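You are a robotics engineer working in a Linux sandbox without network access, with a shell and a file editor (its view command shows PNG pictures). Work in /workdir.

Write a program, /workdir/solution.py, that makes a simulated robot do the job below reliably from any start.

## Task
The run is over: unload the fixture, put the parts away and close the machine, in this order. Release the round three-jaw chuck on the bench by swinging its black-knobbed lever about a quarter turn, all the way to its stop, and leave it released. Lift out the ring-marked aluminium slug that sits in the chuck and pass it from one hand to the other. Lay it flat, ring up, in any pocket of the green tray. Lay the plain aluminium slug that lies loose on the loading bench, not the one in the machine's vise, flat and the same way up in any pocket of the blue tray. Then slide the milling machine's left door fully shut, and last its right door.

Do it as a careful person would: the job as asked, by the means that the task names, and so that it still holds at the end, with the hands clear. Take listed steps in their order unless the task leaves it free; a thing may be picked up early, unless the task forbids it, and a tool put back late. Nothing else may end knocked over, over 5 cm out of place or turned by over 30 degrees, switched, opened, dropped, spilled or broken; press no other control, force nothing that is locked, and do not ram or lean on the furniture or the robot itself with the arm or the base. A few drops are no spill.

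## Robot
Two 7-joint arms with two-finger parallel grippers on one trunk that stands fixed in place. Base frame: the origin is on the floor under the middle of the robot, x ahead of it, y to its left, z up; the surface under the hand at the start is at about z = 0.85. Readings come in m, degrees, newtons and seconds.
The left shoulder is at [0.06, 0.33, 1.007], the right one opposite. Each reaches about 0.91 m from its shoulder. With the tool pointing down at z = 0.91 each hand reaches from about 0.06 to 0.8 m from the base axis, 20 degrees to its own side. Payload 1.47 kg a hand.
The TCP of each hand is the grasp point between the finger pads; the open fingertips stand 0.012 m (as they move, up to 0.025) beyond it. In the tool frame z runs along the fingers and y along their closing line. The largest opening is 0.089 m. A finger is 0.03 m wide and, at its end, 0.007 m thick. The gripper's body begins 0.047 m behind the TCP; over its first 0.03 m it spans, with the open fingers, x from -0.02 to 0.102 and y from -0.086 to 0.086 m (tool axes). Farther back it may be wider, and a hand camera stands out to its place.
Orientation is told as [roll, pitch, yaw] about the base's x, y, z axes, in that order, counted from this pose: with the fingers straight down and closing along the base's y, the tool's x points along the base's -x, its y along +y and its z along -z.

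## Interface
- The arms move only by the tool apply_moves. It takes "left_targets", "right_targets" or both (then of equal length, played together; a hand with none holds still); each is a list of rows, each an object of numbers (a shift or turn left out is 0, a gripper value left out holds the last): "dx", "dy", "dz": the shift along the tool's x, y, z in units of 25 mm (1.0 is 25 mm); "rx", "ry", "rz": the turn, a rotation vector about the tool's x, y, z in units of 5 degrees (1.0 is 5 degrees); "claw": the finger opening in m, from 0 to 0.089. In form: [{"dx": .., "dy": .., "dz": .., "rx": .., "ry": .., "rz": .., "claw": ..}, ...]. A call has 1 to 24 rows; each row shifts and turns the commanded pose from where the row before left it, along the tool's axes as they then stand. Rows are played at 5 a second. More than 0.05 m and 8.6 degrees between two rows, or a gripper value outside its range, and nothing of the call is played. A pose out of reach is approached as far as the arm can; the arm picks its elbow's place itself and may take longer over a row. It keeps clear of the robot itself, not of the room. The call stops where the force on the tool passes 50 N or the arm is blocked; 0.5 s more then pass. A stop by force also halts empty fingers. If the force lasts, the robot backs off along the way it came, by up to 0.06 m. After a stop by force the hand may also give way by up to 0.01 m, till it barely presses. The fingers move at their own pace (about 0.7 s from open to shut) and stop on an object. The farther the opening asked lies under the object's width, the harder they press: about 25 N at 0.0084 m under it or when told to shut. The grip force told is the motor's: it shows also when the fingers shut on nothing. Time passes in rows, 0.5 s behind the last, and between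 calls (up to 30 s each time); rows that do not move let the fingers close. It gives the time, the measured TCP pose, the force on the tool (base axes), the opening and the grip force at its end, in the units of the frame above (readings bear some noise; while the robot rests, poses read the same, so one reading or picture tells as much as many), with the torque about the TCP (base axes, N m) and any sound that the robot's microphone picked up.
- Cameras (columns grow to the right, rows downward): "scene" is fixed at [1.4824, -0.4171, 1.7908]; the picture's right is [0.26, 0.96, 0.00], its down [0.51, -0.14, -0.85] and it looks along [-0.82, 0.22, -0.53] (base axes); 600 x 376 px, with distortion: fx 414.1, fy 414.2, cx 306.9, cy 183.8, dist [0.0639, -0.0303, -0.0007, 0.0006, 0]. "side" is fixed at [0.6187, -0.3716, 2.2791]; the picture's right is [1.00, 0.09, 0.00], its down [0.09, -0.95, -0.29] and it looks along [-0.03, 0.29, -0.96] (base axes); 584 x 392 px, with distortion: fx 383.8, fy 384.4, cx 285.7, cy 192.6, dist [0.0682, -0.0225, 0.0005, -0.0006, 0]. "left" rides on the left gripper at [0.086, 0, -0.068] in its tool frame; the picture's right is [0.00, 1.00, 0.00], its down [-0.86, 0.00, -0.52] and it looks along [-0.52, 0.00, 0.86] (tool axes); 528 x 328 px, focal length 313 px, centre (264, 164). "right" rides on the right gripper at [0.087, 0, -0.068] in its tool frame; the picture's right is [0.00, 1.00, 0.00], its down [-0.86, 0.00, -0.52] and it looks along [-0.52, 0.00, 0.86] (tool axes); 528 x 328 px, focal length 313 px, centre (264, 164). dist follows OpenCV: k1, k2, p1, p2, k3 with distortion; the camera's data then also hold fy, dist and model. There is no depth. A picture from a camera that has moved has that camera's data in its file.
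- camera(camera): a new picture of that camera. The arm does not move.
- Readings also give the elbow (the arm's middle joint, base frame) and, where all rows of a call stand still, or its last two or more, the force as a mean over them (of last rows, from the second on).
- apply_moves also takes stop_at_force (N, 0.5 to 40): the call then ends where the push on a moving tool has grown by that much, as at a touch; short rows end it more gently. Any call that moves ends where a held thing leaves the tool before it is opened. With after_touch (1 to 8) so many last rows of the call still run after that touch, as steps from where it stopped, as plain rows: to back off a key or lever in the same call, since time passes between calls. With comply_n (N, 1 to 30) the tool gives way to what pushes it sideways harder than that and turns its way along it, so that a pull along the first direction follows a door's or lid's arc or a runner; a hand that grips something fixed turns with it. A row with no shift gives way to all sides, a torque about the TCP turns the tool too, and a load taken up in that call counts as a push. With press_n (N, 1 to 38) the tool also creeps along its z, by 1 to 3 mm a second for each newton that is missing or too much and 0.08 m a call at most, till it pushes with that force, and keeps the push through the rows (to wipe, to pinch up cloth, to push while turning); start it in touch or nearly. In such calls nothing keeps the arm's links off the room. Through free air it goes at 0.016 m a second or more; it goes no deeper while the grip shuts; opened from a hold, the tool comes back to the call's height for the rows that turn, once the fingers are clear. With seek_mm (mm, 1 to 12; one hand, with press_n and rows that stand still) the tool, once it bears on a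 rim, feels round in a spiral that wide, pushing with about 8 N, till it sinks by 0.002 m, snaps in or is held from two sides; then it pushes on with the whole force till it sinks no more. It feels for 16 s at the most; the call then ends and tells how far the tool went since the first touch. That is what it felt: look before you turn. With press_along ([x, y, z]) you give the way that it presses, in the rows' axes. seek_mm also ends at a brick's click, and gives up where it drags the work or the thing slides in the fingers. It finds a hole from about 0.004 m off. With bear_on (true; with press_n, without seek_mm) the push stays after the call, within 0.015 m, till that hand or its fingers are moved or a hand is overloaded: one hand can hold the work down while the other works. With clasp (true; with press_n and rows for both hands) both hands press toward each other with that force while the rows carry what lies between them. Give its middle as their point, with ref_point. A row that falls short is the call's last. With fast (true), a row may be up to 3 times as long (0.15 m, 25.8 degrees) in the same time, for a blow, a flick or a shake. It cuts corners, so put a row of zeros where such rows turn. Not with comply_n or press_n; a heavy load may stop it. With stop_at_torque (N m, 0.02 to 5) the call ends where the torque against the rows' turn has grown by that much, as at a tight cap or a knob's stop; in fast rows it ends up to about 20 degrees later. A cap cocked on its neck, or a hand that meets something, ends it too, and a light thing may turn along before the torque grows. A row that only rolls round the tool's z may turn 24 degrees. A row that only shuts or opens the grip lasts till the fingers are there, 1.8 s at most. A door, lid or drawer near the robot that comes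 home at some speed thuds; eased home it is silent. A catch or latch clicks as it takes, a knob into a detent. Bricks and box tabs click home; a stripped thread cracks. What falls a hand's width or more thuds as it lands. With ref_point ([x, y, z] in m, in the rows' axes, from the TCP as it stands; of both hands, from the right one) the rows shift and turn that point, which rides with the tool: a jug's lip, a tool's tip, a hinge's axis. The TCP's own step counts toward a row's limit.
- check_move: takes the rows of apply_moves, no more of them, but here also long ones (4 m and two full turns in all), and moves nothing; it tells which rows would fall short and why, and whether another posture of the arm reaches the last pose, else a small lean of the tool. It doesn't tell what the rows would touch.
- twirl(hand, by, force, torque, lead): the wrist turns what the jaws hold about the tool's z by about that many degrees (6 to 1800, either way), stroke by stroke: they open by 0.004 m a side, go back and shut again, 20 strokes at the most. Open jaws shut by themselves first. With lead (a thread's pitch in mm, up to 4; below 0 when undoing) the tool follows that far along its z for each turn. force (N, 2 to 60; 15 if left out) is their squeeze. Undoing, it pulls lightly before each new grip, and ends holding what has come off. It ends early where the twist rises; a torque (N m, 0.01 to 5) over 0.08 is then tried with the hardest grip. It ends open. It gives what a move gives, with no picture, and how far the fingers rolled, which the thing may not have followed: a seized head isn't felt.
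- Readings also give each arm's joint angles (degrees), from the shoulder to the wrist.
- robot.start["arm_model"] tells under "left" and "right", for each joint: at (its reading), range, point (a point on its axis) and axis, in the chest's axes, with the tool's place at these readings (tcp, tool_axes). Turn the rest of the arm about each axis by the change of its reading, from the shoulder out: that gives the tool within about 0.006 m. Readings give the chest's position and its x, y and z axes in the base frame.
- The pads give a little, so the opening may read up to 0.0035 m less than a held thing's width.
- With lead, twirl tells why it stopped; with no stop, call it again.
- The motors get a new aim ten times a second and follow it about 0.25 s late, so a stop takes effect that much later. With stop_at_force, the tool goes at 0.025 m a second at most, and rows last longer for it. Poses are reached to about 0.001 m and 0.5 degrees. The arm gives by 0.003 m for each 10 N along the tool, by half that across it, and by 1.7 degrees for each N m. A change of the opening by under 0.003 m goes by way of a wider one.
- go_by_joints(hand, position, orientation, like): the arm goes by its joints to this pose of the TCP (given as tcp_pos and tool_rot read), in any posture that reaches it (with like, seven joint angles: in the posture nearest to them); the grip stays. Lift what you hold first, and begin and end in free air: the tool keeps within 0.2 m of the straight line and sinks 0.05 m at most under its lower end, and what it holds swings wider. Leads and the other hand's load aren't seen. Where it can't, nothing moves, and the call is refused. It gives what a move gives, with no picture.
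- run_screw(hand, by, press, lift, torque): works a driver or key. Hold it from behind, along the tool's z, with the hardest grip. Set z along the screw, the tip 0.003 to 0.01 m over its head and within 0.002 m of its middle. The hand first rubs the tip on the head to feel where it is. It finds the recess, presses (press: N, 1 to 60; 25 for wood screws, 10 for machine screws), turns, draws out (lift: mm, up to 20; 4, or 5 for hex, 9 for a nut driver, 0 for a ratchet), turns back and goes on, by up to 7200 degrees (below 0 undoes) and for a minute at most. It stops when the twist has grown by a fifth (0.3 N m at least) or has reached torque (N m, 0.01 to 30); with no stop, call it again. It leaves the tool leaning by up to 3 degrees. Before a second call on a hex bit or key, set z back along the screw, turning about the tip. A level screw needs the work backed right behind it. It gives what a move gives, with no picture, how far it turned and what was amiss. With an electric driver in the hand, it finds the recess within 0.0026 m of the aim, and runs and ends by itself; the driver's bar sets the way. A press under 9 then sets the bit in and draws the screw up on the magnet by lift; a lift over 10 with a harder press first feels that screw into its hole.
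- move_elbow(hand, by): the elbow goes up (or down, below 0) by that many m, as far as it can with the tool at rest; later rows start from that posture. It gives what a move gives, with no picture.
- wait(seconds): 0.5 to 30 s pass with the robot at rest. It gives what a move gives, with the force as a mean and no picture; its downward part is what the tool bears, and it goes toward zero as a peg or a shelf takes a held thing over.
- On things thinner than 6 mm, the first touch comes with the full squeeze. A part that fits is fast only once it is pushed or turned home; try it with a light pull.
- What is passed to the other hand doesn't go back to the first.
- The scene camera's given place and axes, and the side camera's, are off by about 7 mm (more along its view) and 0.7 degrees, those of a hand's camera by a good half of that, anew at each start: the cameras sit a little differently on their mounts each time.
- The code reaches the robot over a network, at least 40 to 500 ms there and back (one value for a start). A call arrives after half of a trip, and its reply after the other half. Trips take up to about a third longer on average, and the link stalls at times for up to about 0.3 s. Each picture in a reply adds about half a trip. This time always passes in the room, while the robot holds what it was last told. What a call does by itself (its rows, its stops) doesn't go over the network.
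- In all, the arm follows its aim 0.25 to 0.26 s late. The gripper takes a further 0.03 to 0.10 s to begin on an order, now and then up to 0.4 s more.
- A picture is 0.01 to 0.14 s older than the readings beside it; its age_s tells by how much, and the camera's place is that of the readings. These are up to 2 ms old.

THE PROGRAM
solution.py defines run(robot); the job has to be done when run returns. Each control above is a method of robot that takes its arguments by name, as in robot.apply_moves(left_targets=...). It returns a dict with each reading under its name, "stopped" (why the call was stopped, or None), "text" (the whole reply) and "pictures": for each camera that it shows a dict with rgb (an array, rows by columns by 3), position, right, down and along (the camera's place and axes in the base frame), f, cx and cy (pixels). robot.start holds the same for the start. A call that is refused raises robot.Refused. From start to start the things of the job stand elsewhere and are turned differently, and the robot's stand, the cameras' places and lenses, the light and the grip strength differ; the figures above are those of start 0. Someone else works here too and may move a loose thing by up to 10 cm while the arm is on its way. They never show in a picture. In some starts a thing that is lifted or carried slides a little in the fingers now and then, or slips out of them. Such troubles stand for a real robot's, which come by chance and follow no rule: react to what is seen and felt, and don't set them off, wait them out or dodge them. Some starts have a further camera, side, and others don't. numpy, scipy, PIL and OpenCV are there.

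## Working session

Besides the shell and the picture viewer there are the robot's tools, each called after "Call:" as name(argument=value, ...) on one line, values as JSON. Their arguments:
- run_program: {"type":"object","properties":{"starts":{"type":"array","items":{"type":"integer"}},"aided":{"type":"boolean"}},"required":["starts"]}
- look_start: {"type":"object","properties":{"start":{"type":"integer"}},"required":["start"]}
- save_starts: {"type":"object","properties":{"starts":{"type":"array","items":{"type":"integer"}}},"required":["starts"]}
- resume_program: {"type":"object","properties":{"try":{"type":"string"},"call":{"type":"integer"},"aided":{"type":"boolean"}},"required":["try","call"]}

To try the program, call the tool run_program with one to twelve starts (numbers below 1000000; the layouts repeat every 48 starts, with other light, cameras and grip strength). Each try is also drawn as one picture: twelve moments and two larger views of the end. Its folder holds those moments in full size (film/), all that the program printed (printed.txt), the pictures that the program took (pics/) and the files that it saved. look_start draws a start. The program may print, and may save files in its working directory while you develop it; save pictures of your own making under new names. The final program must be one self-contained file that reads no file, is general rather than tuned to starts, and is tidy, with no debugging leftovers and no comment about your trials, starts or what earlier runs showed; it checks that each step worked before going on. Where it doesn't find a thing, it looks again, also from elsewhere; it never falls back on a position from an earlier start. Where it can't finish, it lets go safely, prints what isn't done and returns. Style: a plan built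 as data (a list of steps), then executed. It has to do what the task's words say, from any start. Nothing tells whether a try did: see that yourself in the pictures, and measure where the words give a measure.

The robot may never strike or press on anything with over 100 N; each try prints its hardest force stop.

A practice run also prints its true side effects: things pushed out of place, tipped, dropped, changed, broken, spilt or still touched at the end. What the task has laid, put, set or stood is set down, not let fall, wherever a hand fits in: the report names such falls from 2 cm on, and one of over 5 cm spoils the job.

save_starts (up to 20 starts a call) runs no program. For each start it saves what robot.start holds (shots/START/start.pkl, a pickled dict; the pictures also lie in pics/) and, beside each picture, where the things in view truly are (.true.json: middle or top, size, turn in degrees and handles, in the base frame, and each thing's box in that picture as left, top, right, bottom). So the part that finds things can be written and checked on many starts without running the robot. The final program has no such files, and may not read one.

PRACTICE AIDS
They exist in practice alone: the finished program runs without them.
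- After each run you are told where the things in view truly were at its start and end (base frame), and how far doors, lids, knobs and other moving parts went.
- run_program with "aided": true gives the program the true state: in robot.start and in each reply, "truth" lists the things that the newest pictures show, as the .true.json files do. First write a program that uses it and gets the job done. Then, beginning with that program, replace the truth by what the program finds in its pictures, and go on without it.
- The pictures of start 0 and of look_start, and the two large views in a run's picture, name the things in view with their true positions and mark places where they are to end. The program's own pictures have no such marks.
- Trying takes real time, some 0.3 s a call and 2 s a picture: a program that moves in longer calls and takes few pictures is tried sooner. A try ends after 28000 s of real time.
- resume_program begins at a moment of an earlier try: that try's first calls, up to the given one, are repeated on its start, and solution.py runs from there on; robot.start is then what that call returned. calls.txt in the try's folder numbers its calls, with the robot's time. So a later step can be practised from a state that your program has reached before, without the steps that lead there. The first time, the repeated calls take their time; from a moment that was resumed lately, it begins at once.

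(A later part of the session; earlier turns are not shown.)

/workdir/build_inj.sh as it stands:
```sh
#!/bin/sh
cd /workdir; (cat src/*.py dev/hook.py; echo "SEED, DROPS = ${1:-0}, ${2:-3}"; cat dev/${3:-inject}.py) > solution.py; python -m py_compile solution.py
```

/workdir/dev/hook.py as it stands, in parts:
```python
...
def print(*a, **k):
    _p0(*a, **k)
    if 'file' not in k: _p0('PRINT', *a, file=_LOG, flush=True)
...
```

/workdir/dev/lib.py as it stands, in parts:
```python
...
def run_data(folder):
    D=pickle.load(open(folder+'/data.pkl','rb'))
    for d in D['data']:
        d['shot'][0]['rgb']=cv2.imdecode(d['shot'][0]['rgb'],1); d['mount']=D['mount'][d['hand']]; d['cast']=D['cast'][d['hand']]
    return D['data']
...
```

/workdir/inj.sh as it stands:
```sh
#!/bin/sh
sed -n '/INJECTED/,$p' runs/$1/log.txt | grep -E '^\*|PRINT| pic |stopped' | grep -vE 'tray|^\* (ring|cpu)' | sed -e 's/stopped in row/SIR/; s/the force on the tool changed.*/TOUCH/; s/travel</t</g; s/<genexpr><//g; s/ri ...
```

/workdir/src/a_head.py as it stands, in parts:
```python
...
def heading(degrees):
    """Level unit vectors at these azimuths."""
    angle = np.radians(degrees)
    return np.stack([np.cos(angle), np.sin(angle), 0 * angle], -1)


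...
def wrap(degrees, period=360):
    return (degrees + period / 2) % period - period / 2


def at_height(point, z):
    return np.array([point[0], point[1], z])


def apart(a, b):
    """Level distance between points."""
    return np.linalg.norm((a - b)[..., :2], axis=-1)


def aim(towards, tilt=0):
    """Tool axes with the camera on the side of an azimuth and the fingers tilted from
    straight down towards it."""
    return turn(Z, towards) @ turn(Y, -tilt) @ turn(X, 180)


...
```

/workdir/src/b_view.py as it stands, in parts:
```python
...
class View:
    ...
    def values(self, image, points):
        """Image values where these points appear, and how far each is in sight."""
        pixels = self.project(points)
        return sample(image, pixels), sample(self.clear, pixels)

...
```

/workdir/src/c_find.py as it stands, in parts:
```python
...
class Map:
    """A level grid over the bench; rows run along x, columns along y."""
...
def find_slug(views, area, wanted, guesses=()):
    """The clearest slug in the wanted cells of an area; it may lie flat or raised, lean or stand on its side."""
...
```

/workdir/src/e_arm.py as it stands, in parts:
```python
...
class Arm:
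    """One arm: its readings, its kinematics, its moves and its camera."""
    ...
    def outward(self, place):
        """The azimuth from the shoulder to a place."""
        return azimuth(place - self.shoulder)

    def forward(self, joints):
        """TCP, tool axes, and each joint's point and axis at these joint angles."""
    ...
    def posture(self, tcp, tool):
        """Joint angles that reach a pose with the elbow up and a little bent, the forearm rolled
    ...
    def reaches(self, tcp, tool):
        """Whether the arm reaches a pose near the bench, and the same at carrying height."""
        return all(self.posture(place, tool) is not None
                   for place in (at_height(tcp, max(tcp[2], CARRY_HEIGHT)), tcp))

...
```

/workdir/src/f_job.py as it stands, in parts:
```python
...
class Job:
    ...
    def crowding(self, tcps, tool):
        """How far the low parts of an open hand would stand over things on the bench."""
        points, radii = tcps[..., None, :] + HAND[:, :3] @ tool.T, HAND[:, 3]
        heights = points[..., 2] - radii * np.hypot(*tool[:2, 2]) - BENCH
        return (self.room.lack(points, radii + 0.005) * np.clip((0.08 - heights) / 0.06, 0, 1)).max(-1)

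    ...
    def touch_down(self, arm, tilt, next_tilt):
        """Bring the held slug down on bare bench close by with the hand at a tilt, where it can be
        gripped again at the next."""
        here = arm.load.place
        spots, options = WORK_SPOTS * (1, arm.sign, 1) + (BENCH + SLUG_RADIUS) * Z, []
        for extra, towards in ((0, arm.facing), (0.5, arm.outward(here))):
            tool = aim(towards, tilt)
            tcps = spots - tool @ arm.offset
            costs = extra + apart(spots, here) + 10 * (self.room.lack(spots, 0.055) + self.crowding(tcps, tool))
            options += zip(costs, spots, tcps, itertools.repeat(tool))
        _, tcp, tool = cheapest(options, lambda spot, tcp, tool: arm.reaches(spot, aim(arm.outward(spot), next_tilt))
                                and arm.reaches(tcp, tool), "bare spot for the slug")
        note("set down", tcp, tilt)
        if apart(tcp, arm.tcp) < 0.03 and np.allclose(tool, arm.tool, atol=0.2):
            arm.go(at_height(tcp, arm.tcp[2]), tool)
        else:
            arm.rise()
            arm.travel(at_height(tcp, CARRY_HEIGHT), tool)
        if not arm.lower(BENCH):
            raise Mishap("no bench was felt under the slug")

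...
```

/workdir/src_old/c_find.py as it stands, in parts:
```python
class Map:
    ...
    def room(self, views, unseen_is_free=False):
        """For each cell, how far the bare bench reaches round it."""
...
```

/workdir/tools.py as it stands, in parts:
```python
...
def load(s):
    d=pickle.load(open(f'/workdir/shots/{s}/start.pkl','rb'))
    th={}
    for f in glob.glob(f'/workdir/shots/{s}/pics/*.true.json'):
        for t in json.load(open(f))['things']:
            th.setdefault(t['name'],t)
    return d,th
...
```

Call:
run_program(starts=[27,28,38], aided=true)

```text
start 27: the program ran to its end; ended at 695 s after 325 calls; force stops 0; side effects: ring-marked aluminium slug was let fall 4 cm into its place; picture: runs/019_start27/film.png
truly, at the start (base frame, m): chuck lever middle [0.539, 0.301, 0.896], turned to 90.3 degrees (shut 0.0, open 100.0); ring-marked aluminium slug middle [0.64, 0.36, 0.918], turned -90.0 degrees; done tray top [0.354, -0.29, 0.855], turned 6.0 degrees; round aluminium slug middle [0.436, 0.124, 0.865], turned -71.0 degrees; raw tray top [0.285, 0.122, 0.855], turned -88.0 degrees; left sliding door middle [0.969, 0.541, 1.372], slid to 0.353 (shut 0.0, open 0.353); right sliding door middle [0.969, -0.577, 1.372], slid to 0.353 (shut 0.0, open 0.353)
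truly, at the end (base frame, m): chuck lever middle [0.582, 0.461, 0.896], turned to -0.0 degrees (shut 0.0, open 100.0); ring-marked aluminium slug middle [0.422, -0.243, 0.87], turned 135.0 degrees; done tray top [0.354, -0.29, 0.855], turned 6.0 degrees; round aluminium slug middle [0.244, 0.195, 0.87], turned 177.0 degrees; raw tray top [0.283, 0.124, 0.855], turned -88.0 degrees; left sliding door middle [0.969, 0.541, 1.372], slid to 0.353 (shut 0.0, open 0.353); right sliding door middle [0.969, -0.577, 1.372], slid to 0.353 (shut 0.0, open 0.353); green parts tray middle [0.354, -0.29, 0.859], turned 6.0 degrees; inspection stamp middle [0.525, -0.25, 0.885], turned -85.0 degrees; right chuck jaw middle [0.614, 0.315, 0.911], slid to 0.0 (shut 0.0, open 0.01); ink pad middle [0.525, -0.36, 0.856], turned -93.0 degrees; left chuck jaw middle [0.614, 0.405, 0.911], slid to -0.0 (shut 0.0, open 0.01); blue parts tray middle [0.283, 0.124, 0.859], turned -88.0 degrees; chip brush middle [0.61, -0.33, 0.858], turned 88.0 degrees; oilstone middle [0.558, 0.149, 0.862], turned -15.0 degrees; rear chuck jaw middle [0.692, 0.36, 0.911], slid to -0.0 (shut 0.0, open 0.01)
truly, parts that move: chuck lever turns from 0 (shut) to 100 (open) degrees: 90.3 at the start, -0 to 90.3 on the way, -0 at the end; left sliding door slides from 0 (shut) to 353 (open) mm: 353 at the start, 353 to 353 on the way, 353 at the end; right sliding door slides from 0 (shut) to 353 (open) mm: 353 at the start, 353 to 353 on the way, 353 at the end; right chuck jaw slides from 0 (shut) to 10 (open) mm: 7.9 at the start, -0 to 7.9 on the way, 0 at the end; left chuck jaw slides from 0 (shut) to 10 (open) mm: 7.9 at the start, -0 to 7.9 on the way, -0 at the end; rear chuck jaw slides from 0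 (shut) to 10 (open) mm: 7.9 at the start, -0 to 7.9 on the way, -0 at the end; gauge plunger knob slides from 0 (shut) to 15 (open) mm: -0 at the start, -0 to -0 on the way, -0 at the end; clamp drawer slides from 0 (shut) to 380 (open) mm: 0 at the start, 0 to 0 on the way, 0 at the end
Trying again: the ring-marked slug left the left hand.
Trying again: the ring-marked slug lay upside down and has to be turned over.
Trying again: the ring-marked slug left the left hand.
Trying again: the left hand did not get hold of the ring-marked slug.
Trying again: the ring-marked slug lay upside down and has to be turned over.
Trying again: the ring-marked slug left the right hand.
Trying again: the ring-marked slug left the right hand.
Trying again: the plain slug left the left hand.
Trying again: the plain slug left the left hand.
The job is done.

start 28: the program ran to its end; ended at 732 s after 332 calls; force stops 0; side effects: slug was dropped, not set down; round aluminium slug was let fall 6 cm into its place; picture: runs/019_start28/film.png
truly, at the start (base frame, m): chuck lever middle [0.539, 0.301, 0.896], turned to 90.3 degrees (shut 0.0, open 100.0); ring-marked aluminium slug middle [0.64, 0.36, 0.918], turned -90.0 degrees; done tray top [0.298, -0.397, 0.855], turned -79.0 degrees; round aluminium slug middle [0.312, 0.444, 0.865], turned 42.0 degrees; raw tray top [0.379, -0.033, 0.855], turned 97.0 degrees; left sliding door middle [0.969, 0.541, 1.372], slid to 0.353 (shut 0.0, open 0.353); right sliding door middle [0.969, -0.577, 1.372], slid to 0.353 (shut 0.0, open 0.353)
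truly, at the end (base frame, m): chuck lever middle [0.582, 0.461, 0.896], turned to 0.0 degrees (shut 0.0, open 100.0); ring-marked aluminium slug middle [0.337, -0.392, 0.87], turned -129.0 degrees; done tray top [0.298, -0.396, 0.855], turned -79.0 degrees; round aluminium slug middle [0.417, -0.032, 0.87], turned 120.0 degrees; raw tray top [0.379, -0.033, 0.855], turned 97.0 degrees; left sliding door middle [0.969, 0.541, 1.372], slid to 0.353 (shut 0.0, open 0.353); right sliding door middle [0.969, -0.577, 1.372], slid to 0.353 (shut 0.0, open 0.353); green parts tray middle [0.298, -0.396, 0.859], turned -79.0 degrees; inspection stamp middle [0.525, -0.25, 0.885], turned -85.0 degrees; right chuck jaw middle [0.614, 0.315, 0.911], slid to 0.0 (shut 0.0, open 0.01); ink pad middle [0.525, -0.36, 0.856], turned -93.0 degrees; left chuck jaw middle [0.614, 0.405, 0.911], slid to 0.0 (shut 0.0, open 0.01); chip brush middle [0.61, -0.33, 0.858], turned 88.0 degrees; oilstone middle [0.555, 0.15, 0.862], turned -15.0 degrees; rear chuck jaw middle [0.692, 0.36, 0.911], slid to 0.0 (shut 0.0, open 0.01)
truly, parts that move: chuck lever turns from 0 (shut) to 100 (open) degrees: 90.3 at the start, -0 to 90.3 on the way, 0 at the end; left sliding door slides from 0 (shut) to 353 (open) mm: 353 at the start, 353 to 353 on the way, 353 at the end; right sliding door slides from 0 (shut) to 353 (open) mm: 353 at the start, 353 to 353 on the way, 353 at the end; right chuck jaw slides from 0 (shut) to 10 (open) mm: 7.9 at the start, -0 to 7.9 on the way, 0 at the end; left chuck jaw slides from 0 (shut) to 10 (open) mm: 7.9 at the start, -0 to 7.9 on the way, 0 at the end; rear chuck jaw slides from 0 (shut) to 10 (open) mm: 7.9 at the start, -0 to 7.9 on the way, 0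 at the end; gauge plunger knob slides from 0 (shut) to 15 (open) mm: -0 at the start, -0 to -0 on the way, -0 at the end; air valve lever turns from 0 (shut) to 90 (open) degrees: 90 at the start, 90 to 90 on the way, 90 at the end
Trying again: the ring-marked slug left the left hand.
Trying again: the ring-marked slug left the left hand.
Trying again: the ring-marked slug cannot be made out in the right hand.
Trying again: the ring-marked slug left the right hand.
Trying again: the ring-marked slug left the right hand.
Trying again: the ring-marked slug left the right hand.
Trying again: the ring-marked slug lay upside down and has to be turned over.
Trying again: the ring-marked slug left the right hand.
Trying again: the plain slug left the left hand.
Trying again: the plain slug has to be set down and gripped anew.
Trying again: the plain slug left the left hand.
The job is done.

start 38: the program ran to its end; ended at 410 s after 200 calls; force stops 0; side effects: stamp tipped; stamp was pushed out of place; picture: runs/019_start38/film.png
truly, at the start (base frame, m): chuck lever middle [0.539, 0.401, 0.896], turned to 90.3 degrees (shut 0.0, open 100.0); ring-marked aluminium slug middle [0.64, 0.46, 0.918], turned -90.0 degrees; done tray top [0.34, -0.216, 0.855], turned 103.0 degrees; round aluminium slug middle [0.385, 0.535, 0.865], turned 9.0 degrees; raw tray top [0.355, 0.06, 0.855], turned -7.0 degrees; left sliding door middle [0.969, 0.641, 1.372], slid to 0.353 (shut 0.0, open 0.353); right sliding door middle [0.969, -0.476, 1.372], slid to 0.353 (shut 0.0, open 0.353); green parts tray middle [0.34, -0.216, 0.859], turned 103.0 degrees; ink pad middle [0.525, -0.26, 0.856], turned -93.0 degrees; inspection stamp middle [0.525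, -0.15, 0.885], turned -85.0 degrees
truly, at the end (base frame, m): 
truly, parts that move: chuck lever turns from 0 (shut) to 100 (open) degrees: 90.3 at the start, -0 to 90.3 on the way, -0 at the end; left sliding door slides from 0 (shut) to 353 (open) mm: 353 at the start, 353 to 353 on the way, 353 at the end; right sliding door slides from 0 (shut) to 353 (open) mm: 353 at the start, 353 to 353 on the way, 353 at the end; right chuck jaw slides from 0 (shut) to 10 (open) mm: 7.9 at the start, -0 to 7.9 on the way, -0 at the end; left chuck jaw slides from 0 (shut) to 10 (open) mm: 7.9 at the start, -0 to 7.9 on the way, -0 at the end; rear chuck jaw slides from 0 (shut) to 10 (open) mm: 7.9 at the start, -0 to 7.9 on the way, -0 at the end; gauge plunger knob slides from 0 (shut) to 15 (open) mm: -0 at the start, -0 to -0 on the way, -0 at the end; tool drawer slides from 0 (shut) to 380 (open) mm: 0 at the start, 0 to 0 on the way, 0 at the end
Trying again: the ring-marked slug left the left hand.
Trying again: the ring-marked slug lay upside down and has to be turned over.
Trying again: the ring-marked slug left the left hand.
Trying again: the ring-marked slug left the right hand.
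Trying again: the ring-marked slug left the right hand.
Stopped: there is no bare spot for the slug within reach. Not done: lay the ring-marked slug in the green tray; lay the plain slug in the blue tray.
```

```bash
cd /workdir; W=105 ./inj.sh 019_start38 | tail -22; grep -n "MOVED" runs/019_start38/log.txt | grep -v slug | cut -c1-120; tail -8 runs/019_start38/log.txt | cut -c1-170
```

```text
* grip [ 0.6656 -0.0189 0.8865] 0.000 0.000 0.000
pic 29 R[0.663 -0.018 0.955] tilt 1
* held [ 0.6631 -0.0181 0.9547] offset [-0.0014 0. 0.0207] -0.480 1.320
* INJECTED DROP [ 0.5058 -0.1529 0.975 ]
!!: the R left the right hand.
pic 30 R[0.43 -0.146 0.865] tilt 180
(31) * search R ([ 0.4316 -0.1464 0.8718] Z 0.883 1.158)
(32) * search again R ([ 0.4293 -0.1469 0.874 ] Z 0.906 0.903)
(33) * located R ([ 0.4302 -0.1455 0.8665] Z 0.898 1.103)
(34) * grip [ 0.4302 -0.1455 0.8875] -10.000 0.000 0.000
171 rise<take<_take_and_dr r t 330.8 [ 0.4315 -0.1462 0.9754] F [0.5 0.0 -0.8] w 0.0 SIR 4 (right hand): 
!!: the R left the right hand.
pic 35 R[0.433 -0.148 0.865] tilt 180
(36) * search R ([ 0.4324 -0.1485 0.8749] Z 0.826 0.775)
(37) * located R ([ 0.4337 -0.1479 0.867 ] Z 0.881 1.073)
(38) * grip [ 0.4337 -0.1479 0.888 ] -5.000 0.000 0.000
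pic 39 R[0.435 -0.148 0.951] tilt 180
* held [ 0.4346 -0.148 0.9503] offset [-0.0002 0. 0.0264] -0.480 1.159
* set down [ 0.47 -0.1 0.9054] 0.480
191 lower<touch_down<tip_o r t 367.9 [ 0.471 -0.0993 0.8949] F [-0.2 0.1 -2.4] w 0.0579 SIR 24 (right han
* set down [ 0.4739 -0.0985 0.8914] -20
196 lower<touch_down<clear r t 403.3 [ 0.4735 -0.0987 0.8809] F [1.1 -0.4 0.3] w 0.0574 SIR 2 (right hand
110:MOVED raw tray [0.355, 0.06, 0.855] -7.0 [0.357, 0.054, 0.855] -5.0
205:MOVED done tray [0.34, -0.216, 0.855] 103.0 [0.334, -0.218, 0.855] 105.0
* set down [ 0.4739 -0.0985  0.8914] -20
195 <genexpr><go<touch_down<clear_ha r t 402.2 [ 0.4737 -0.0986  0.8809] F [1.6, 0.2, -0.4] w 0.0574 q [22, 21, 5, 101, 0, 76, 7]  
196 <genexpr><lower<touch_down<clear r t 403.3 [ 0.4735 -0.0987  0.8809] F [1.1, -0.4, 0.3] w 0.0574 q [22, 21, 5, 101, 0, 76, 7] stopped in row 2 (right hand): the force
197 claw<release<withdraw<clear_hand r t 404.3 [ 0.4735 -0.0987  0.8808] F [0.4, 0.5, 0.7] w 0.0712 q [22, 21, 5, 101, 0, 76, 7]  
198 <genexpr><withdraw<clear_hands<c r t 407.2 [ 0.4929 -0.0914  0.9364] F [0.3, 0.1, 0.0] w 0.0712 q [23, 22, 5, 90, 0, 87, 7]  
199 <genexpr><rise<withdraw<clear_ha r t 408.2 [ 0.4932 -0.0918  0.9756] F [-0.8, -0.2, -0.1] w 0.0712 q [22, 21, 6, 85, 0, 92, 7]  
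200 travel<park<clear_hands<clear_ha r t 410.4 [ 0.3694 -0.3401  1.2199] F [0.0, 0.0, -0.1] w 0.0712 q [-2, -51, 0, 126, 1, 73, -2]  
* cpu 125.660
```

```bash
cd /workdir; W=105 ./inj.sh 019_start27 | sed -n '1,42p'; echo ======; W=105 ./inj.sh 019_start28 | awk '/cannot be made/{p=1} p' | head -44;  grep -B6 "cannot be made" runs/019_start28/log.txt | cut -c1-150
```

```text
* INJECTED DROP [0.5992 0.3329 0.975 ]
!!: the R left the left hand.
pic 11 R[0.453 0.347 0.865] tilt 180
(12) * search R ([0.4636 0.3474 0.8643] Z 0.609 0.417)
(13) * search again R ([0.4534 0.3468 0.8642] Z 0.833 0.698)
(14) * located R ([0.4535 0.3474 0.8667] Z 0.840 1.028)
(15) * grip [0.4535 0.3474 0.8877] 0.000 0.000 0.000
pic 16 R[0.449 0.346 0.951] tilt 180
* held [0.4485 0.3461 0.9501] offset [-0.0022 0. 0.0243] -0.520 0.797
* set down [0.452 0.3501 0.9034] 0.520
60 lower<touch_down<tip_o l t 138.9 [0.4546 0.3524 0.8885] F [-0.3 -0.2 -2.6] w 0.0579 SIR 3 (left hand):
* set down [ 0.4437 -0.0808 0.8855] 68
70 lower<touch_down<tip_o l t 161.7 [ 0.4439 -0.0806 0.8853] F [0.1 -0.1 0.1] w 0.0579 SIR 4 (left hand):
!!: the R lay upside down and has to be turned over.
* set down [ 0.4485 -0.0806 0.8838] 68
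79 lower<touch_down<clear l t 181.7 [ 0.4478 -0.0803 0.8802] F [-0.3 -0.6 0.1] w 0.0577 SIR 6 (left hand)
pic 17 R[0.462 -0.08 0.865] tilt 0
(18) * search R ([ 0.5289 -0.0799 0.879 ] [0.9998 0.0175 0. ] 0.575 0.467)
(19) * search again R ([ 0.462 -0.0807 0.8654] Z 0.712 0.716)
(20) * located R ([ 0.4611 -0.08 0.8648] Z 0.799 0.931)
* grip [ 0.4611 -0.08 0.8858] 5.000 0.000 0.000
pic 21 R[0.462 -0.078 0.957] tilt 0
* held [ 0.4614 -0.0771 0.9555] offset [-0.0013 0. 0.0212] 0.480 0.959
* INJECTED DROP [0.4767 0.1491 0.975 ]
!!: the R left the left hand.
pic 22 R[0.458 0.187 0.865] tilt 180
(23) * search R ([0.4585 0.1862 0.8697] Z 0.985 1.189)
(24) * located R ([0.4588 0.1868 0.8653] Z 0.838 1.021)
(25) * grip [0.4588 0.1868 0.8863] -55.000 0.000 0.001
!!: the left hand did not get hold of the R.
pic 26 R[0.521 0.242 0.865] tilt 180
(27) * search R ([0.5176 0.2409 0.8702] Z 0.656 0.582)
(28) * search again R ([0.521 0.242 0.8706] Z 0.976 1.106)
(29) * located R ([0.5214 0.2418 0.8654] Z 0.833 1.009)
(30) * grip [0.5214 0.2418 0.8864] -15.000 0.000 0.000
pic 31 R[0.52 0.243 0.953] tilt 180
* held [0.5154 0.245 0.9434] offset [-0.0048 0. 0.0302] 3.520 0.921
* set down [0.526 0.2471 0.9088] -3.520
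142 lower<touch_down<tip_o l t 314.8 [0.5266 0.2448 0.8868] F [0.6 -0.5 -2.5] w 0.058 SIR 4 (left hand): 
* set down [ 0.3261 -0.1157 0.8854] 68
151 lower<touch_down<tip_o l t 358.4 [ 0.327 -0.1155 0.8796] F [0.1 0.0 1.1] w 0.058 SIR 6 (left hand): T
!!: the R lay upside down and has to be turned over.
======
!!: the R cannot be made out in the right hand.
* set down [ 0.6591 -0.1003 0.8988] -0.000
108 go<touch_down<clear_ha r t 248.1 [ 0.6702 -0.0856 0.974 ] F [0.1 -0.6 0.6] w 0.0 SIR 1 (right hand): 
!!: the R left the right hand.
(25) (26) * search R ([ 0.6766 -0.0936 0.8643] Z 0.711 0.594)
(27) * located R ([ 0.675 -0.0951 0.8665] Z 0.873 1.054)
* grip [ 0.675 -0.0951 0.8875] 0.000 0.000 0.000
pic 28 R[0.675 -0.094 0.953] tilt 0
* held [ 0.6748 -0.0939 0.9507] offset [0.0001 0. 0.0233] 0.480 1.217
* INJECTED DROP [ 0.3771 -0.3436 0.975 ]
!!: the R left the right hand.
pic 29 R[0.466 -0.326 0.865] tilt 180
(30) * search R ([ 0.4636 -0.3269 0.8757] Z 0.906 1.095)
(31) * search again R ([ 0.4669 -0.3265 0.8818] Z 0.745 0.588)
(32) * located R ([ 0.468 -0.3263 0.868 ] Z 0.886 1.112)
(33) * grip [ 0.468 -0.3263 0.889 ] 0.000 0.000 0.000
pic 34 R[0.465 -0.327 0.948] tilt 180
* held [ 0.4648 -0.3272 0.9477] offset [-0.0019 0. 0.0258] 0.000 1.521
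* set down [ 0.4319 -0.28 0.9048] -0.000
150 lower<touch_down<tip_o r t 340.6 [ 0.4329 -0.2803 0.8955] F [-0.1 -1.0 -2.4] w 0.0577 SIR 24 (right h
* set down [0.3588 0.1199 0.8844] 68
154 rise<touch_down<tip_ov r t 352.0 [ 0.4363 -0.2816 0.9753] F [1.0 0.2 0.1] w 0.0 SIR 5 (right hand): t
!!: the R left the right hand.
pic 35 R[0.431 -0.281 0.865] tilt 180
(36) * search R ([ 0.436 -0.2773 0.9093] Z 0.618 0.392)
(37) * located R ([ 0.4332 -0.2805 0.8691] Z 0.841 1.049)
(38) * grip [ 0.4332 -0.2805 0.8901] 0.000 0.000 0.000
pic 39 R[0.432 -0.282 0.95] tilt 180
* held [ 0.4315 -0.282 0.9496] offset [-0.0022 0. 0.0253] 0.000 1.236
* set down [ 0.4322 -0.2797 0.9043] -0.000
175 lower<touch_down<tip_o r t 397.1 [ 0.4318 -0.2795 0.8897] F [0.1 0.5 -2.2] w 0.0583 SIR 3 (right hand
* set down [0.3148 0.1179 0.8844] 68
185 lower<touch_down<tip_o r t 425.6 [0.3157 0.118 0.8843] F [0.6 -0.1 0.4] w 0.0581 SIR 5 (right hand): 
!!: the R lay upside down and has to be turned over.
* set down [0.3205 0.1187 0.884 ] 68
194 lower<touch_down<clear r t 446.0 [0.3214 0.1191 0.8847] F [-0.7 0.7 -0.5] w 0.0576 SIR 4 (right hand)
pic 40 R[0.331 0.12 0.865] tilt 0
(41) * search R ([0.33 0.1213 0.8735] Z 0.976 1.039)
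(42) * located R ([0.3318 0.121 0.8673] [-0.0916 0.0788 0.9927] 0.816 0.884)
* grip [0.3317 0.1229 0.8882] 34.886 0.111 0.000
pic 43 R[0.332 0.123 0.951] tilt 0
* held [0.3321 0.122 0.9497] offset [-0.0001 0. 0.0258] 5.111 0.989
* INJECTED DROP [ 0.336 -0.371 0.975]
!!: the R left the right hand.
103 <genexpr><go<take<_take_and_drop r t 240.8 [ 0.6695 -0.0886  0.8858] F [0.8, 0.2, -0.7] w 0.0878 q [21, 41, 0, 70, 0, 67, 0]  
104 claw<grip<pick<take<_take_and_dr r t 242.9 [ 0.6695 -0.0884  0.8863] F [0.6, -0.2, 0.3] w 0.0578 q [21, 41, 0, 70, 0, 67, 0]  
105 <genexpr><go<take<_take_and_drop r t 244.6 [ 0.6696 -0.0846  0.908 ] F [0.1, 0.5, -2.8] w 0.0578 q [22, 41, 0, 67, 0, 71, 0]  
106 <genexpr><rise<take<_take_and_dr r t 246.3 [ 0.6703 -0.0859  0.9744] F [-0.3, 0.4, -0.1] w 0.058 q [21, 40, 0, 57, 0, 81, 0]  
107 pic 24 ring- [0.675, -0.095, 0.865] tilt 0 round [0.312, 0.444, 0.865] tilt 0
* held [ 0.6698 -0.0862  0.9436] offset [-0.0006  0.      0.0308] 20.520 0.372
PRINT Trying again: the ring-marked slug cannot be made out in the right hand.
```

```bash
cd /workdir; grep -B5 -A1 "did not get hold" runs/019_start27/log.txt runs/018_start38/log.txt | cut -c21-150; cat > dev/t18.py <<'EOF'
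from dev.lib import *
class Rb: pass
rb=Rb(); rb.start=load(0)[0]
for side in ('left','right'):
    arm=Arm(rb,side,dict(rb.start))
    for tilt,z in ((-20,0.89),(0,0.89),(55,.885),(60,0.885),(64,.885),(68,0.885),(68,0.879)):
        for aside in (0,30):
            ok=[]; h=[]
            for r in np.arange(0.2,0.85,0.02):
                p=at_height(arm.shoulder+r*heading(-15*arm.sign),z); T=aim(arm.outward(p)+aside*arm.sign,tilt)
                if arm.reaches(p,T): ok.append(r); h.append(arm.forward(arm.posture(p,T))[2][5,2])
            print(side,tilt,z,aside,np.round([ok[0],ok[-1],len(ok),min(h),max(h)],3) if ok else None)
    break
EOF
python -m dev.t18
```

```text
.txt-114 pic 25 ring- [0.458, 0.187, 0.865] tilt 180 round [0.436, 0.124, 0.865] tilt 0
.txt-* grip [0.4588 0.1868 0.8863] -55.000 0.000 0.001
.txt-115 travel<take<_take_and_drop<pass_ l t 258.3 [0.4593 0.1865 0.9749] F [0.9, 0.5, 0.0] w 0.0885 q [20, -8, 0, 125, 0, 63, -5
.txt-116 <genexpr><go<take<_take_and_drop l t 262.6 [0.4574 0.1874 0.8877] F [0.1, -0.2, 0.6] w 0.0885 q [19, -2, 0, 134, 0, 48, -
.txt-117 claw<grip<pick<take<_take_and_dr l t 264.2 [0.4575 0.1874 0.8875] F [-0.2, 0.7, -0.1] w 0.0004 q [19, -2, 0, 134, 0, 48, 
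.txt:PRINT Trying again: the left hand did not get hold of the ring-marked slug.
.txt-118 claw<release<withdraw<clear_hand l t 265.4 [0.4575 0.1874 0.8875] F [-0.5, 0.3, 0.4] w 0.0141 q [19, -2, 0, 134, 0, 48, -

.txt-* ring 0.992
.txt-* grip [ 0.6758 -0.0181  0.8856] -0.000 -21.595 0.000
.txt-150 travel<take<_take_and_drop<stow r t 280.0 [ 0.6758 -0.0187  0.9753] F [-1.3, -1.1, -0.3] w 0.0879 q [26, 44, 1, 52, -1, 7
.txt-151 <genexpr><go<take<_take_and_drop r t 284.9 [ 0.675  -0.0164  0.8866] F [-0.2, -0.3, -0.3] w 0.0879 q [25, 45, 1, 65, -1, 
.txt-152 claw<grip<pick<take<_take_and_dr r t 286.3 [ 0.6747 -0.0164  0.8859] F [-0.1, -0.8, -0.5] w 0.0 q [25, 45, 1, 65, -1, 64,
.txt:PRINT Trying again: the right hand did not get hold of the ring-marked slug.
.txt-153 claw<release<withdraw<clear_hand r t 287.3 [ 0.6747 -0.0164  0.8859] F [-0.4, 0.3, -0.2] w 0.014 q [25, 45, 1, 65, -1, 64
left -20 0.89 0 [ 0.2   0.58 20.    1.15  1.15]
left -20 0.89 30 [ 0.2   0.6  21.    1.15  1.15]
left 0 0.89 0 [ 0.2   0.68 25.    1.14  1.14]
left 0 0.89 30 [ 0.2   0.68 25.    1.14  1.14]
left 55 0.885 0 None
left 55 0.885 30 [ 0.52  0.84 17.    0.97  1.05]
left 60 0.885 0 None
left 60 0.885 30 [0.7  0.84 6.   0.97 1.03]
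left 64 0.885 0 None
left 64 0.885 30 [0.76 0.84 3.   0.97 1.02]
left 68 0.885 0 None
left 68 0.885 30 None
left 68 0.879 0 None
left 68 0.879 30 None
```

```bash
cd /workdir; cat > dev/t18.py <<'EOF'
from dev.lib import *
class Rb: pass
rb=Rb(); rb.start=load(0)[0]
for side in ('left','right'):
    arm=Arm(rb,side,dict(rb.start))
    if side=='left': print(arm.limits.tolist())
    for aside in (-120,-90,-75,-60,-45,45,60,75,90,120):
        out=[]
        for tilt,z in ((-20,0.89),(0,0.89),(68,0.882)):
            ok=[]; h=[]
            for r in np.arange(0.2,0.85,0.02):
                p=at_height(arm.shoulder+r*heading(-15*arm.sign),z); T=aim(arm.outward(p)+aside*arm.sign,tilt)
                if arm.reaches(p,T): ok.append(r); h.append(arm.forward(arm.posture(p,T))[2][5,2])
            out.append(str(np.round([ok[0],ok[-1],len(ok),min(h)],2) if ok else None))
        print(side,aside,*out)
EOF
python -m dev.t18
```

```text
[[-175.0, 175.0], [-116.0, 118.0], [-175.0, 175.0], [-3.0, 181.0], [-175.0, 175.0], [-95.0, 178.0], [-175.0, 175.0]]
left -120 [ 0.22  0.72 26.    1.11] [ 0.2   0.68 25.    1.14] [ 0.2   0.54 18.    1.02]
left -90 [ 0.2   0.68 25.    1.13] [ 0.2   0.68 25.    1.14] [ 0.2   0.66 24.    1.01]
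left -75 [ 0.2   0.66 24.    1.13] [ 0.2   0.68 25.    1.14] [ 0.2   0.74 28.    1.  ]
left -60 [ 0.2   0.62 22.    1.14] [ 0.2   0.68 25.    1.14] [ 0.2   0.8  31.    0.99]
left -45 [ 0.2   0.62 22.    1.14] [ 0.2   0.68 25.    1.14] [ 0.28  0.84 13.    0.99]
left 45 [ 0.2   0.62 22.    1.14] [ 0.2   0.68 25.    1.14] [ 0.28  0.84 13.    0.99]
left 60 [ 0.2   0.62 22.    1.14] [ 0.2   0.68 25.    1.14] [ 0.2   0.8  31.    0.99]
left 75 [ 0.2   0.66 24.    1.13] [ 0.2   0.68 25.    1.14] [ 0.2   0.74 28.    1.  ]
left 90 [ 0.2   0.68 25.    1.13] [ 0.2   0.68 25.    1.14] [ 0.2   0.66 24.    1.01]
left 120 [ 0.22  0.72 26.    1.11] [ 0.2   0.68 25.    1.14] [ 0.2   0.54 18.    1.02]
right -120 [ 0.22  0.72 26.    1.11] [ 0.2   0.68 25.    1.14] [ 0.2   0.54 18.    1.02]
right -90 [ 0.2   0.68 25.    1.13] [ 0.2   0.68 25.    1.14] [ 0.2   0.66 24.    1.01]
right -75 [ 0.2   0.66 24.    1.13] [ 0.2   0.68 25.    1.14] [ 0.2   0.74 28.    1.  ]
right -60 [ 0.2   0.62 22.    1.14] [ 0.2   0.68 25.    1.14] [ 0.2   0.8  31.    0.99]
right -45 [ 0.2   0.62 22.    1.14] [ 0.2   0.68 25.    1.14] [ 0.28  0.84 13.    0.99]
right 45 [ 0.2   0.62 22.    1.14] [ 0.2   0.68 25.    1.14] [ 0.28  0.84 13.    0.99]
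right 60 [ 0.2   0.62 22.    1.14] [ 0.2   0.68 25.    1.14] [ 0.2   0.8  31.    0.99]
right 75 [ 0.2   0.66 24.    1.13] [ 0.2   0.68 25.    1.14] [ 0.2   0.74 28.    1.  ]
right 90 [ 0.2   0.68 25.    1.13] [ 0.2   0.68 25.    1.14] [ 0.2   0.66 24.    1.01]
right 120 [ 0.22  0.72 26.    1.11] [ 0.2   0.68 25.    1.14] [ 0.2   0.54 18.    1.03]
```

```bash
cd /workdir; cat > dev/e1.py <<'EOF'
from dev.ed import *
sub('src/f_job.py','''        for extra, towards in ((0, arm.facing), (0.5, arm.outward(here))):
            tool = aim(towards, tilt)
            tcps = spots - tool @ arm.offset
            costs = extra + apart(spots, here) + 10 * (self.room.lack(spots, 0.055) + self.crowding(tcps, tool))
            options += zip(costs, spots, tcps, itertools.repeat(tool))
''','''        for towards in (arm.facing, *(arm.outward(here) + np.array([0, -75, 75]))):
            tool = aim(towards, tilt)
            tcps = spots - tool @ arm.offset
            lack = self.room.lack(spots, 0.055) + self.crowding(tcps, tool)
            costs = abs(wrap(towards - arm.facing)) / 1000 + apart(spots, here) + 10 * lack
            options += zip(costs, spots, tcps, itertools.repeat(tool))
''')
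EOF
python -m dev.e1; ./build_inj.sh 5 2
```

```text
(no output)
```

Call:
run_program(starts=[38,29,30], aided=true)

```text
start 38: the program ran to its end; ended at 541 s after 299 calls; force stops 0; side effects: none; picture: runs/020_start38/film.png
truly, at the start (base frame, m): chuck lever middle [0.539, 0.401, 0.896], turned to 90.3 degrees (shut 0.0, open 100.0); ring-marked aluminium slug middle [0.64, 0.46, 0.918], turned -90.0 degrees; done tray top [0.34, -0.216, 0.855], turned 103.0 degrees; round aluminium slug middle [0.385, 0.535, 0.865], turned 9.0 degrees; raw tray top [0.355, 0.06, 0.855], turned -7.0 degrees; left sliding door middle [0.969, 0.641, 1.372], slid to 0.353 (shut 0.0, open 0.353); right sliding door middle [0.969, -0.476, 1.372], slid to 0.353 (shut 0.0, open 0.353); green parts tray middle [0.34, -0.216, 0.859], turned 103.0 degrees; ink pad middle [0.525, -0.26, 0.856], turned -93.0 degrees; inspection stamp middle [0.525, -0.15, 0.885], turned -85.0 degrees
truly, at the end (base frame, m): chuck lever middle [0.582, 0.561, 0.896], turned to -0.0 degrees (shut 0.0, open 100.0); ring-marked aluminium slug middle [0.378, -0.206, 0.87], turned 127.0 degrees; done tray top [0.34, -0.216, 0.855], turned 103.0 degrees; round aluminium slug middle [0.362, 0.097, 0.87], turned 60.0 degrees; raw tray top [0.355, 0.06, 0.855], turned -7.0 degrees; left sliding door middle [0.969, 0.641, 1.372], slid to 0.353 (shut 0.0, open 0.353); right sliding door middle [0.969, -0.476, 1.372], slid to 0.353 (shut 0.0, open 0.353); green parts tray middle [0.34, -0.216, 0.859], turned 103.0 degrees; right chuck jaw middle [0.614, 0.415, 0.911], slid to -0.0 (shut 0.0, open 0.01); ink pad middle [0.525, -0.26, 0.856], turned -93.0 degrees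; oilstone middle [0.555, 0.25, 0.862], turned -15.0 degrees; inspection stamp middle [0.525, -0.15, 0.885], turned -85.0 degrees; left chuck jaw middle [0.614, 0.505, 0.911], slid to -0.0 (shut 0.0, open 0.01); chip brush middle [0.612, -0.237, 0.858], turned 88.0 degrees
truly, parts that move: chuck lever turns from 0 (shut) to 100 (open) degrees: 90.3 at the start, -0 to 90.3 on the way, -0 at the end; left sliding door slides from 0 (shut) to 353 (open) mm: 353 at the start, 353 to 353 on the way, 353 at the end; right sliding door slides from 0 (shut) to 353 (open) mm: 353 at the start, 353 to 353 on the way, 353 at the end; right chuck jaw slides from 0 (shut) to 10 (open) mm: 7.9 at the start, -0 to 7.9 on the way, -0 at the end; left chuck jaw slides from 0 (shut) to 10 (open) mm: 7.9 at the start, -0 to 7.9 on the way, -0 at the end; rear chuck jaw slides from 0 (shut) to 10 (open) mm: 7.9 at the start, -0 to 7.9 on the way, -0 at the end; gauge plunger knob slides from 0 (shut) to 15 (open) mm: -0 at the start, -0 to -0 on the way, -0 at the end; tool drawer slides from 0 (shut) to 380 (open) mm: 0 at the start, 0 to 0 on the way, 0 at the end
Trying again: the ring-marked slug left the left hand.
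Trying again: the ring-marked slug left the left hand.
Trying again: the ring-marked slug left the right hand.
Trying again: the ring-marked slug lay upside down and has to be turned over.
Trying again: the ring-marked slug left the right hand.
Trying again: the ring-marked slug left the right hand.
Trying again: the plain slug left the left hand.
Trying again: the plain slug left the left hand.
Trying again: the plain slug left the left hand.
The job is done.

start 29: the program ran to its end; ended at 483 s after 221 calls; force stops 0; side effects: marked doesn't lie flat; ring-marked aluminium slug was let fall 3 cm into its place; picture: runs/020_start29/film.png
truly, at the start (base frame, m): chuck lever middle [0.539, 0.301, 0.896], turned to 90.3 degrees (shut 0.0, open 100.0); ring-marked aluminium slug middle [0.64, 0.36, 0.918], turned -90.0 degrees; done tray top [0.372, -0.234, 0.855], turned 105.0 degrees; round aluminium slug middle [0.474, 0.291, 0.865], turned 80.0 degrees; raw tray top [0.341, 0.082, 0.855], turned -75.0 degrees; left sliding door middle [0.969, 0.541, 1.372], slid to 0.353 (shut 0.0, open 0.353); right sliding door middle [0.969, -0.577, 1.372], slid to 0.353 (shut 0.0, open 0.353)
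truly, at the end (base frame, m): chuck lever middle [0.582, 0.461, 0.896], turned to -0.0 degrees (shut 0.0, open 100.0); ring-marked aluminium slug middle [0.646, 0.334, 0.928], turned -84.0 degrees; done tray top [0.372, -0.234, 0.855], turned 105.0 degrees; round aluminium slug middle [0.47, 0.242, 0.865], turned 169.0 degrees; raw tray top [0.341, 0.082, 0.855], turned -75.0 degrees; left sliding door middle [0.969, 0.541, 1.372], slid to 0.353 (shut 0.0, open 0.353); right sliding door middle [0.969, -0.577, 1.372], slid to 0.353 (shut 0.0, open 0.353); green parts tray middle [0.372, -0.234, 0.859], turned 105.0 degrees; inspection stamp middle [0.525, -0.25, 0.885], turned -85.0 degrees; right chuck jaw middle [0.614, 0.315, 0.911], slid to -0.0 (shut 0.0, open 0.01); ink pad middle [0.525, -0.36, 0.856], turned -93.0 degrees; left chuck jaw middle [0.614, 0.405, 0.911], slid to -0.0 (shut 0.0, open 0.01); chip brush middle [0.61, -0.33, 0.858], turned 88.0 degrees; oilstone middle [0.555, 0.15, 0.862], turned -15.0 degrees; rear chuck jaw middle [0.692, 0.36, 0.911], slid to -0.0 (shut 0.0, open 0.01); blue parts tray middle [0.341, 0.082, 0.859], turned -75.0 degrees
truly, parts that move: chuck lever turns from 0 (shut) to 100 (open) degrees: 90.3 at the start, -0 to 90.3 on the way, -0 at the end; left sliding door slides from 0 (shut) to 353 (open) mm: 353 at the start, 353 to 353 on the way, 353 at the end; right sliding door slides from 0 (shut) to 353 (open) mm: 353 at the start, 353 to 353 on the way, 353 at the end; right chuck jaw slides from 0 (shut) to 10 (open) mm: 7.9 at the start, -0 to 7.9 on the way, -0 at the end; left chuck jaw slides from 0 (shut) to 10 (open) mm: 7.9 at the start, -0 to 7.9 on the way, -0 at the end; rear chuck jaw slides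 from 0 (shut) to 10 (open) mm: 7.9 at the start, -0 to 7.9 on the way, -0 at the end; gauge plunger knob slides from 0 (shut) to 15 (open) mm: -0 at the start, -0 to -0 on the way, -0 at the end; air valve lever turns from 0 (shut) to 90 (open) degrees: 90 at the start, 90 to 90 on the way, 90 at the end
Trying again: the ring-marked slug left the left hand.
Trying again: the left hand cannot reach [0.65 0.34 1.01].
Trying again: the left hand cannot reach [0.65 0.34 1.01].
Trying again: the left hand cannot reach [0.65 0.34 1.01].
Trying again: the left hand cannot reach [0.65 0.33 1.01].
Trying again: the left hand cannot reach [0.65 0.34 1.01].
Trying again: the ring-marked slug lay upside down and has to be turned over.
Trying again: the ring-marked slug lay upside down and has to be turned over.
Trying again: the ring-marked slug lay upside down and has to be turned over.
Stopped: the ring-marked slug lay upside down and has to be turned over. Not done: pass the ring-marked slug from hand to hand; lay the ring-marked slug in the green tray; lay the plain slug in the blue tray.

start 30: the program ran to its end; ended at 839 s after 381 calls; force stops 0; side effects: slug was dropped, not set down; round aluminium slug was let fall 7 cm into its place; picture: runs/020_start30/film.png
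truly, at the start (base frame, m): chuck lever middle [0.539, 0.301, 0.896], turned to 90.3 degrees (shut 0.0, open 100.0); ring-marked aluminium slug middle [0.64, 0.36, 0.918], turned -90.0 degrees; done tray top [0.381, -0.275, 0.855], turned -91.0 degrees; round aluminium slug middle [0.532, 0.488, 0.865], turned -161.0 degrees; raw tray top [0.375, 0.133, 0.855], turned 79.0 degrees; left sliding door middle [0.969, 0.541, 1.372], slid to 0.353 (shut 0.0, open 0.353); right sliding door middle [0.969, -0.577, 1.372], slid to 0.353 (shut 0.0, open 0.353)
truly, at the end (base frame, m): chuck lever middle [0.582, 0.461, 0.896], turned to -0.0 degrees (shut 0.0, open 100.0); ring-marked aluminium slug middle [0.419, -0.211, 0.87], turned 11.0 degrees; done tray top [0.38, -0.282, 0.855], turned -92.0 degrees; round aluminium slug middle [0.423, 0.2, 0.87], turned 113.0 degrees; raw tray top [0.373, 0.134, 0.855], turned 79.0 degrees; left sliding door middle [0.969, 0.541, 1.372], slid to 0.353 (shut 0.0, open 0.353); right sliding door middle [0.969, -0.577, 1.372], slid to 0.353 (shut 0.0, open 0.353); green parts tray middle [0.38, -0.282, 0.859], turned -92.0 degrees; inspection stamp middle [0.525, -0.25, 0.885], turned -85.0 degrees; right chuck jaw middle [0.614, 0.315, 0.911], slid to -0.0 (shut 0.0, open 0.01); ink pad middle [0.525, -0.36, 0.856], turned -93.0 degrees; left chuck jaw middle [0.614, 0.405, 0.911], slid to -0.0 (shut 0.0, open 0.01); blue parts tray middle [0.373, 0.134, 0.859], turned 79.0 degrees; chip brush middle [0.61, -0.33, 0.858], turned 88.0 degrees; rear chuck jaw middle [0.692, 0.36, 0.911], slid to -0.0 (shut 0.0, open 0.01)
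truly, parts that move: chuck lever turns from 0 (shut) to 100 (open) degrees: 90.3 at the start, -0 to 90.3 on the way, -0 at the end; left sliding door slides from 0 (shut) to 353 (open) mm: 353 at the start, 353 to 353 on the way, 353 at the end; right sliding door slides from 0 (shut) to 353 (open) mm: 353 at the start, 353 to 353 on the way, 353 at the end; right chuck jaw slides from 0 (shut) to 10 (open) mm: 7.9 at the start, -0 to 7.9 on the way, -0 at the end; left chuck jaw slides from 0 (shut) to 10 (open) mm: 7.9 at the start, -0 to 7.9 on the way, -0 at the end; rear chuck jaw slides from 0 (shut) to 10 (open) mm: 7.9 at the start, -0 to 7.9 on the way, -0 at the end; gauge plunger knob slides from 0 (shut) to 15 (open) mm: -0 at the start, -0 to -0 on the way, -0 at the end
Trying again: the ring-marked slug left the left hand.
Trying again: the ring-marked slug lay upside down and has to be turned over.
Trying again: the ring-marked slug left the left hand.
Trying again: the ring-marked slug left the right hand.
Trying again: the ring-marked slug left the right hand.
Trying again: the ring-marked slug left the right hand.
Trying again: the ring-marked slug lay upside down and has to be turned over.
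Trying again: the ring-marked slug left the right hand.
Trying again: the ring-marked slug left the right hand.
Trying again: the ring-marked slug has to be set down and gripped anew.
Trying again: the plain slug left the left hand.
Trying again: the plain slug left the left hand.
Trying again: the plain slug has to be set down and gripped anew.
The job is done.
```

```bash
cd /workdir; W=115 ./inj.sh 020_start29 | grep -v "set down\|lower<" | sed -n '1,12p;24,52p'
```

```text
* INJECTED DROP [0.648 0.3337 0.975 ]
!!: the R left the left hand.
pic 11 R[0.646 0.334 0.928] tilt 25
(12) * search R ([0.6455 0.3337 0.9255] [0.4166 0.1344 0.8991] 0.762 0.800)
(13) * located R ([0.6454 0.334 0.9281] [0.4171 0.1527 0.8959] 0.927 1.012)
* grip [0.6525 0.3353 0.9479] 9.879 -6.043 0.000
!!: the left hand cannot reach [0.65 0.34 1.01].
(14) (15) * search R ([0.6456 0.3338 0.9263] [0.4228 0.1249 0.8976] 0.774 0.813)
(16) * located R ([0.6456 0.3339 0.9277] [0.4082 0.1644 0.898 ] 0.903 0.986)
* grip [0.6527 0.3352 0.9475] 9.879 -5.650 0.000
!!: the left hand cannot reach [0.65 0.34 1.01].
(17) (18) * search R ([0.6464 0.3332 0.929 ] [0.4161 0.1352 0.8992] 0.733 0.754)
(26) (27) * search R ([0.6501 0.3341 0.9172] Z 0.679 0.591)
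(28) * located R ([0.651 0.3308 0.9164] [-0.0654 0.195 0.9786] 0.524 0.457)
(29) * search R ([0.6552 0.3097 0.8808] [0.1545 0.3033 0.9403] 0.632 0.630)
(30) * search again R ([0.7276 0.2295 0.8796] [ 0.3327 -0.5477 0.7677] 0.495 0.546)
(31) * search R ([0.6348 0.2976 0.9202] [-0.016 0.2751 0.9613] 0.456 0.411)
(32) * search R ([0.4552 0.307 0.9076] [0.1623 0.615 0.7717] 0.605 0.502)
(33) * search again R ([0.5258 0.1701 0.864 ] Z 0.390 0.203)
(34) * search R ([0.5232 0.1547 0.879 ] [0.309 0.9511 0. ] 0.616 0.446)
(35) * search again R ([0.4859 0.2725 0.9083] [-0.0966 -0.6067 0.7891] 0.813 0.613)
(36) * located R ([0.4742 0.2912 0.8646] Z 0.647 0.636)
(37) * grip [0.4742 0.2912 0.8856] 80.000 0.000 0.000
(38) * held [0.4758 0.2885 0.9521] offset [-0.0012 0. 0.0222] 0.000 1.787
!!: the R lay upside down and has to be turned over.
(39) (40) * search R ([0.5192 0.2301 0.8721] Z 0.960 1.013)
(41) * located R ([0.5203 0.2296 0.8654] Z 0.817 0.949)
(42) * grip [0.5203 0.2296 0.8864] 65.000 0.000 0.000
(43) * held [0.5174 0.2273 0.953 ] offset [-0.0016 0. 0.0228] -1.000 1.620
!!: the R lay upside down and has to be turned over.
(44) (45) * search R ([0.468 0.2392 0.8699] Z 0.966 1.051)
(46) * located R ([0.4689 0.2388 0.8652] Z 0.756 0.864)
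(47) * grip [0.4689 0.2388 0.8862] 0.000 0.000 0.000
(48) * held [0.4677 0.2405 0.9559] offset [-0.0007 0. 0.0204] -0.480 1.411
!!: the R lay upside down and has to be turned over.
```

```bash
cd /workdir; cat > dev/t19.py <<'EOF'
from dev.lib import *
from multiprocessing import Pool
cv2.setNumThreads(1)
def job(f):
    D=run_data(f); views=[V(d) for d in D[:4]]; K=D[6]['known']; c=np.array(K[PLAIN]['centre']); ch=np.array(K[RING]['centre']); m=Map()
    r=find_slug(views,m,apart(m.places,ch)>0.1)
    return f[5:],c[:2],round(1000*apart(r.middle,c)),round(r.clarity,2),r.axis[2].round(2)
if __name__=='__main__':
    F={f.split('_')[1]:f for f in sorted(glob.glob('runs/01[4-9]_*')+glob.glob('runs/02*'))}
    R=Pool(2).map(job,list(F.values()))
    print(len(R)); 
    for r in R:
        if r[2]>12: print(*r)
EOF
OMP_NUM_THREADS=1 OPENBLAS_NUM_THREADS=1 python -m dev.t19; grep survey runs/020_start29/log.txt | tail -1
```

```text
24
015_start36 [0.3  0.57] 17 0.68 1.0
* survey ([0.6358 0.357  0.918 ] -1.528 0.617) (([ 0.373  -0.2351  0.    ] 104.750 1.000) ([0.3418 0.0825 0.    ] 104.750 1.000)) ([0.4721 0.2911 0.8668] [0. 0. 1.] 0.597 0.660)
```

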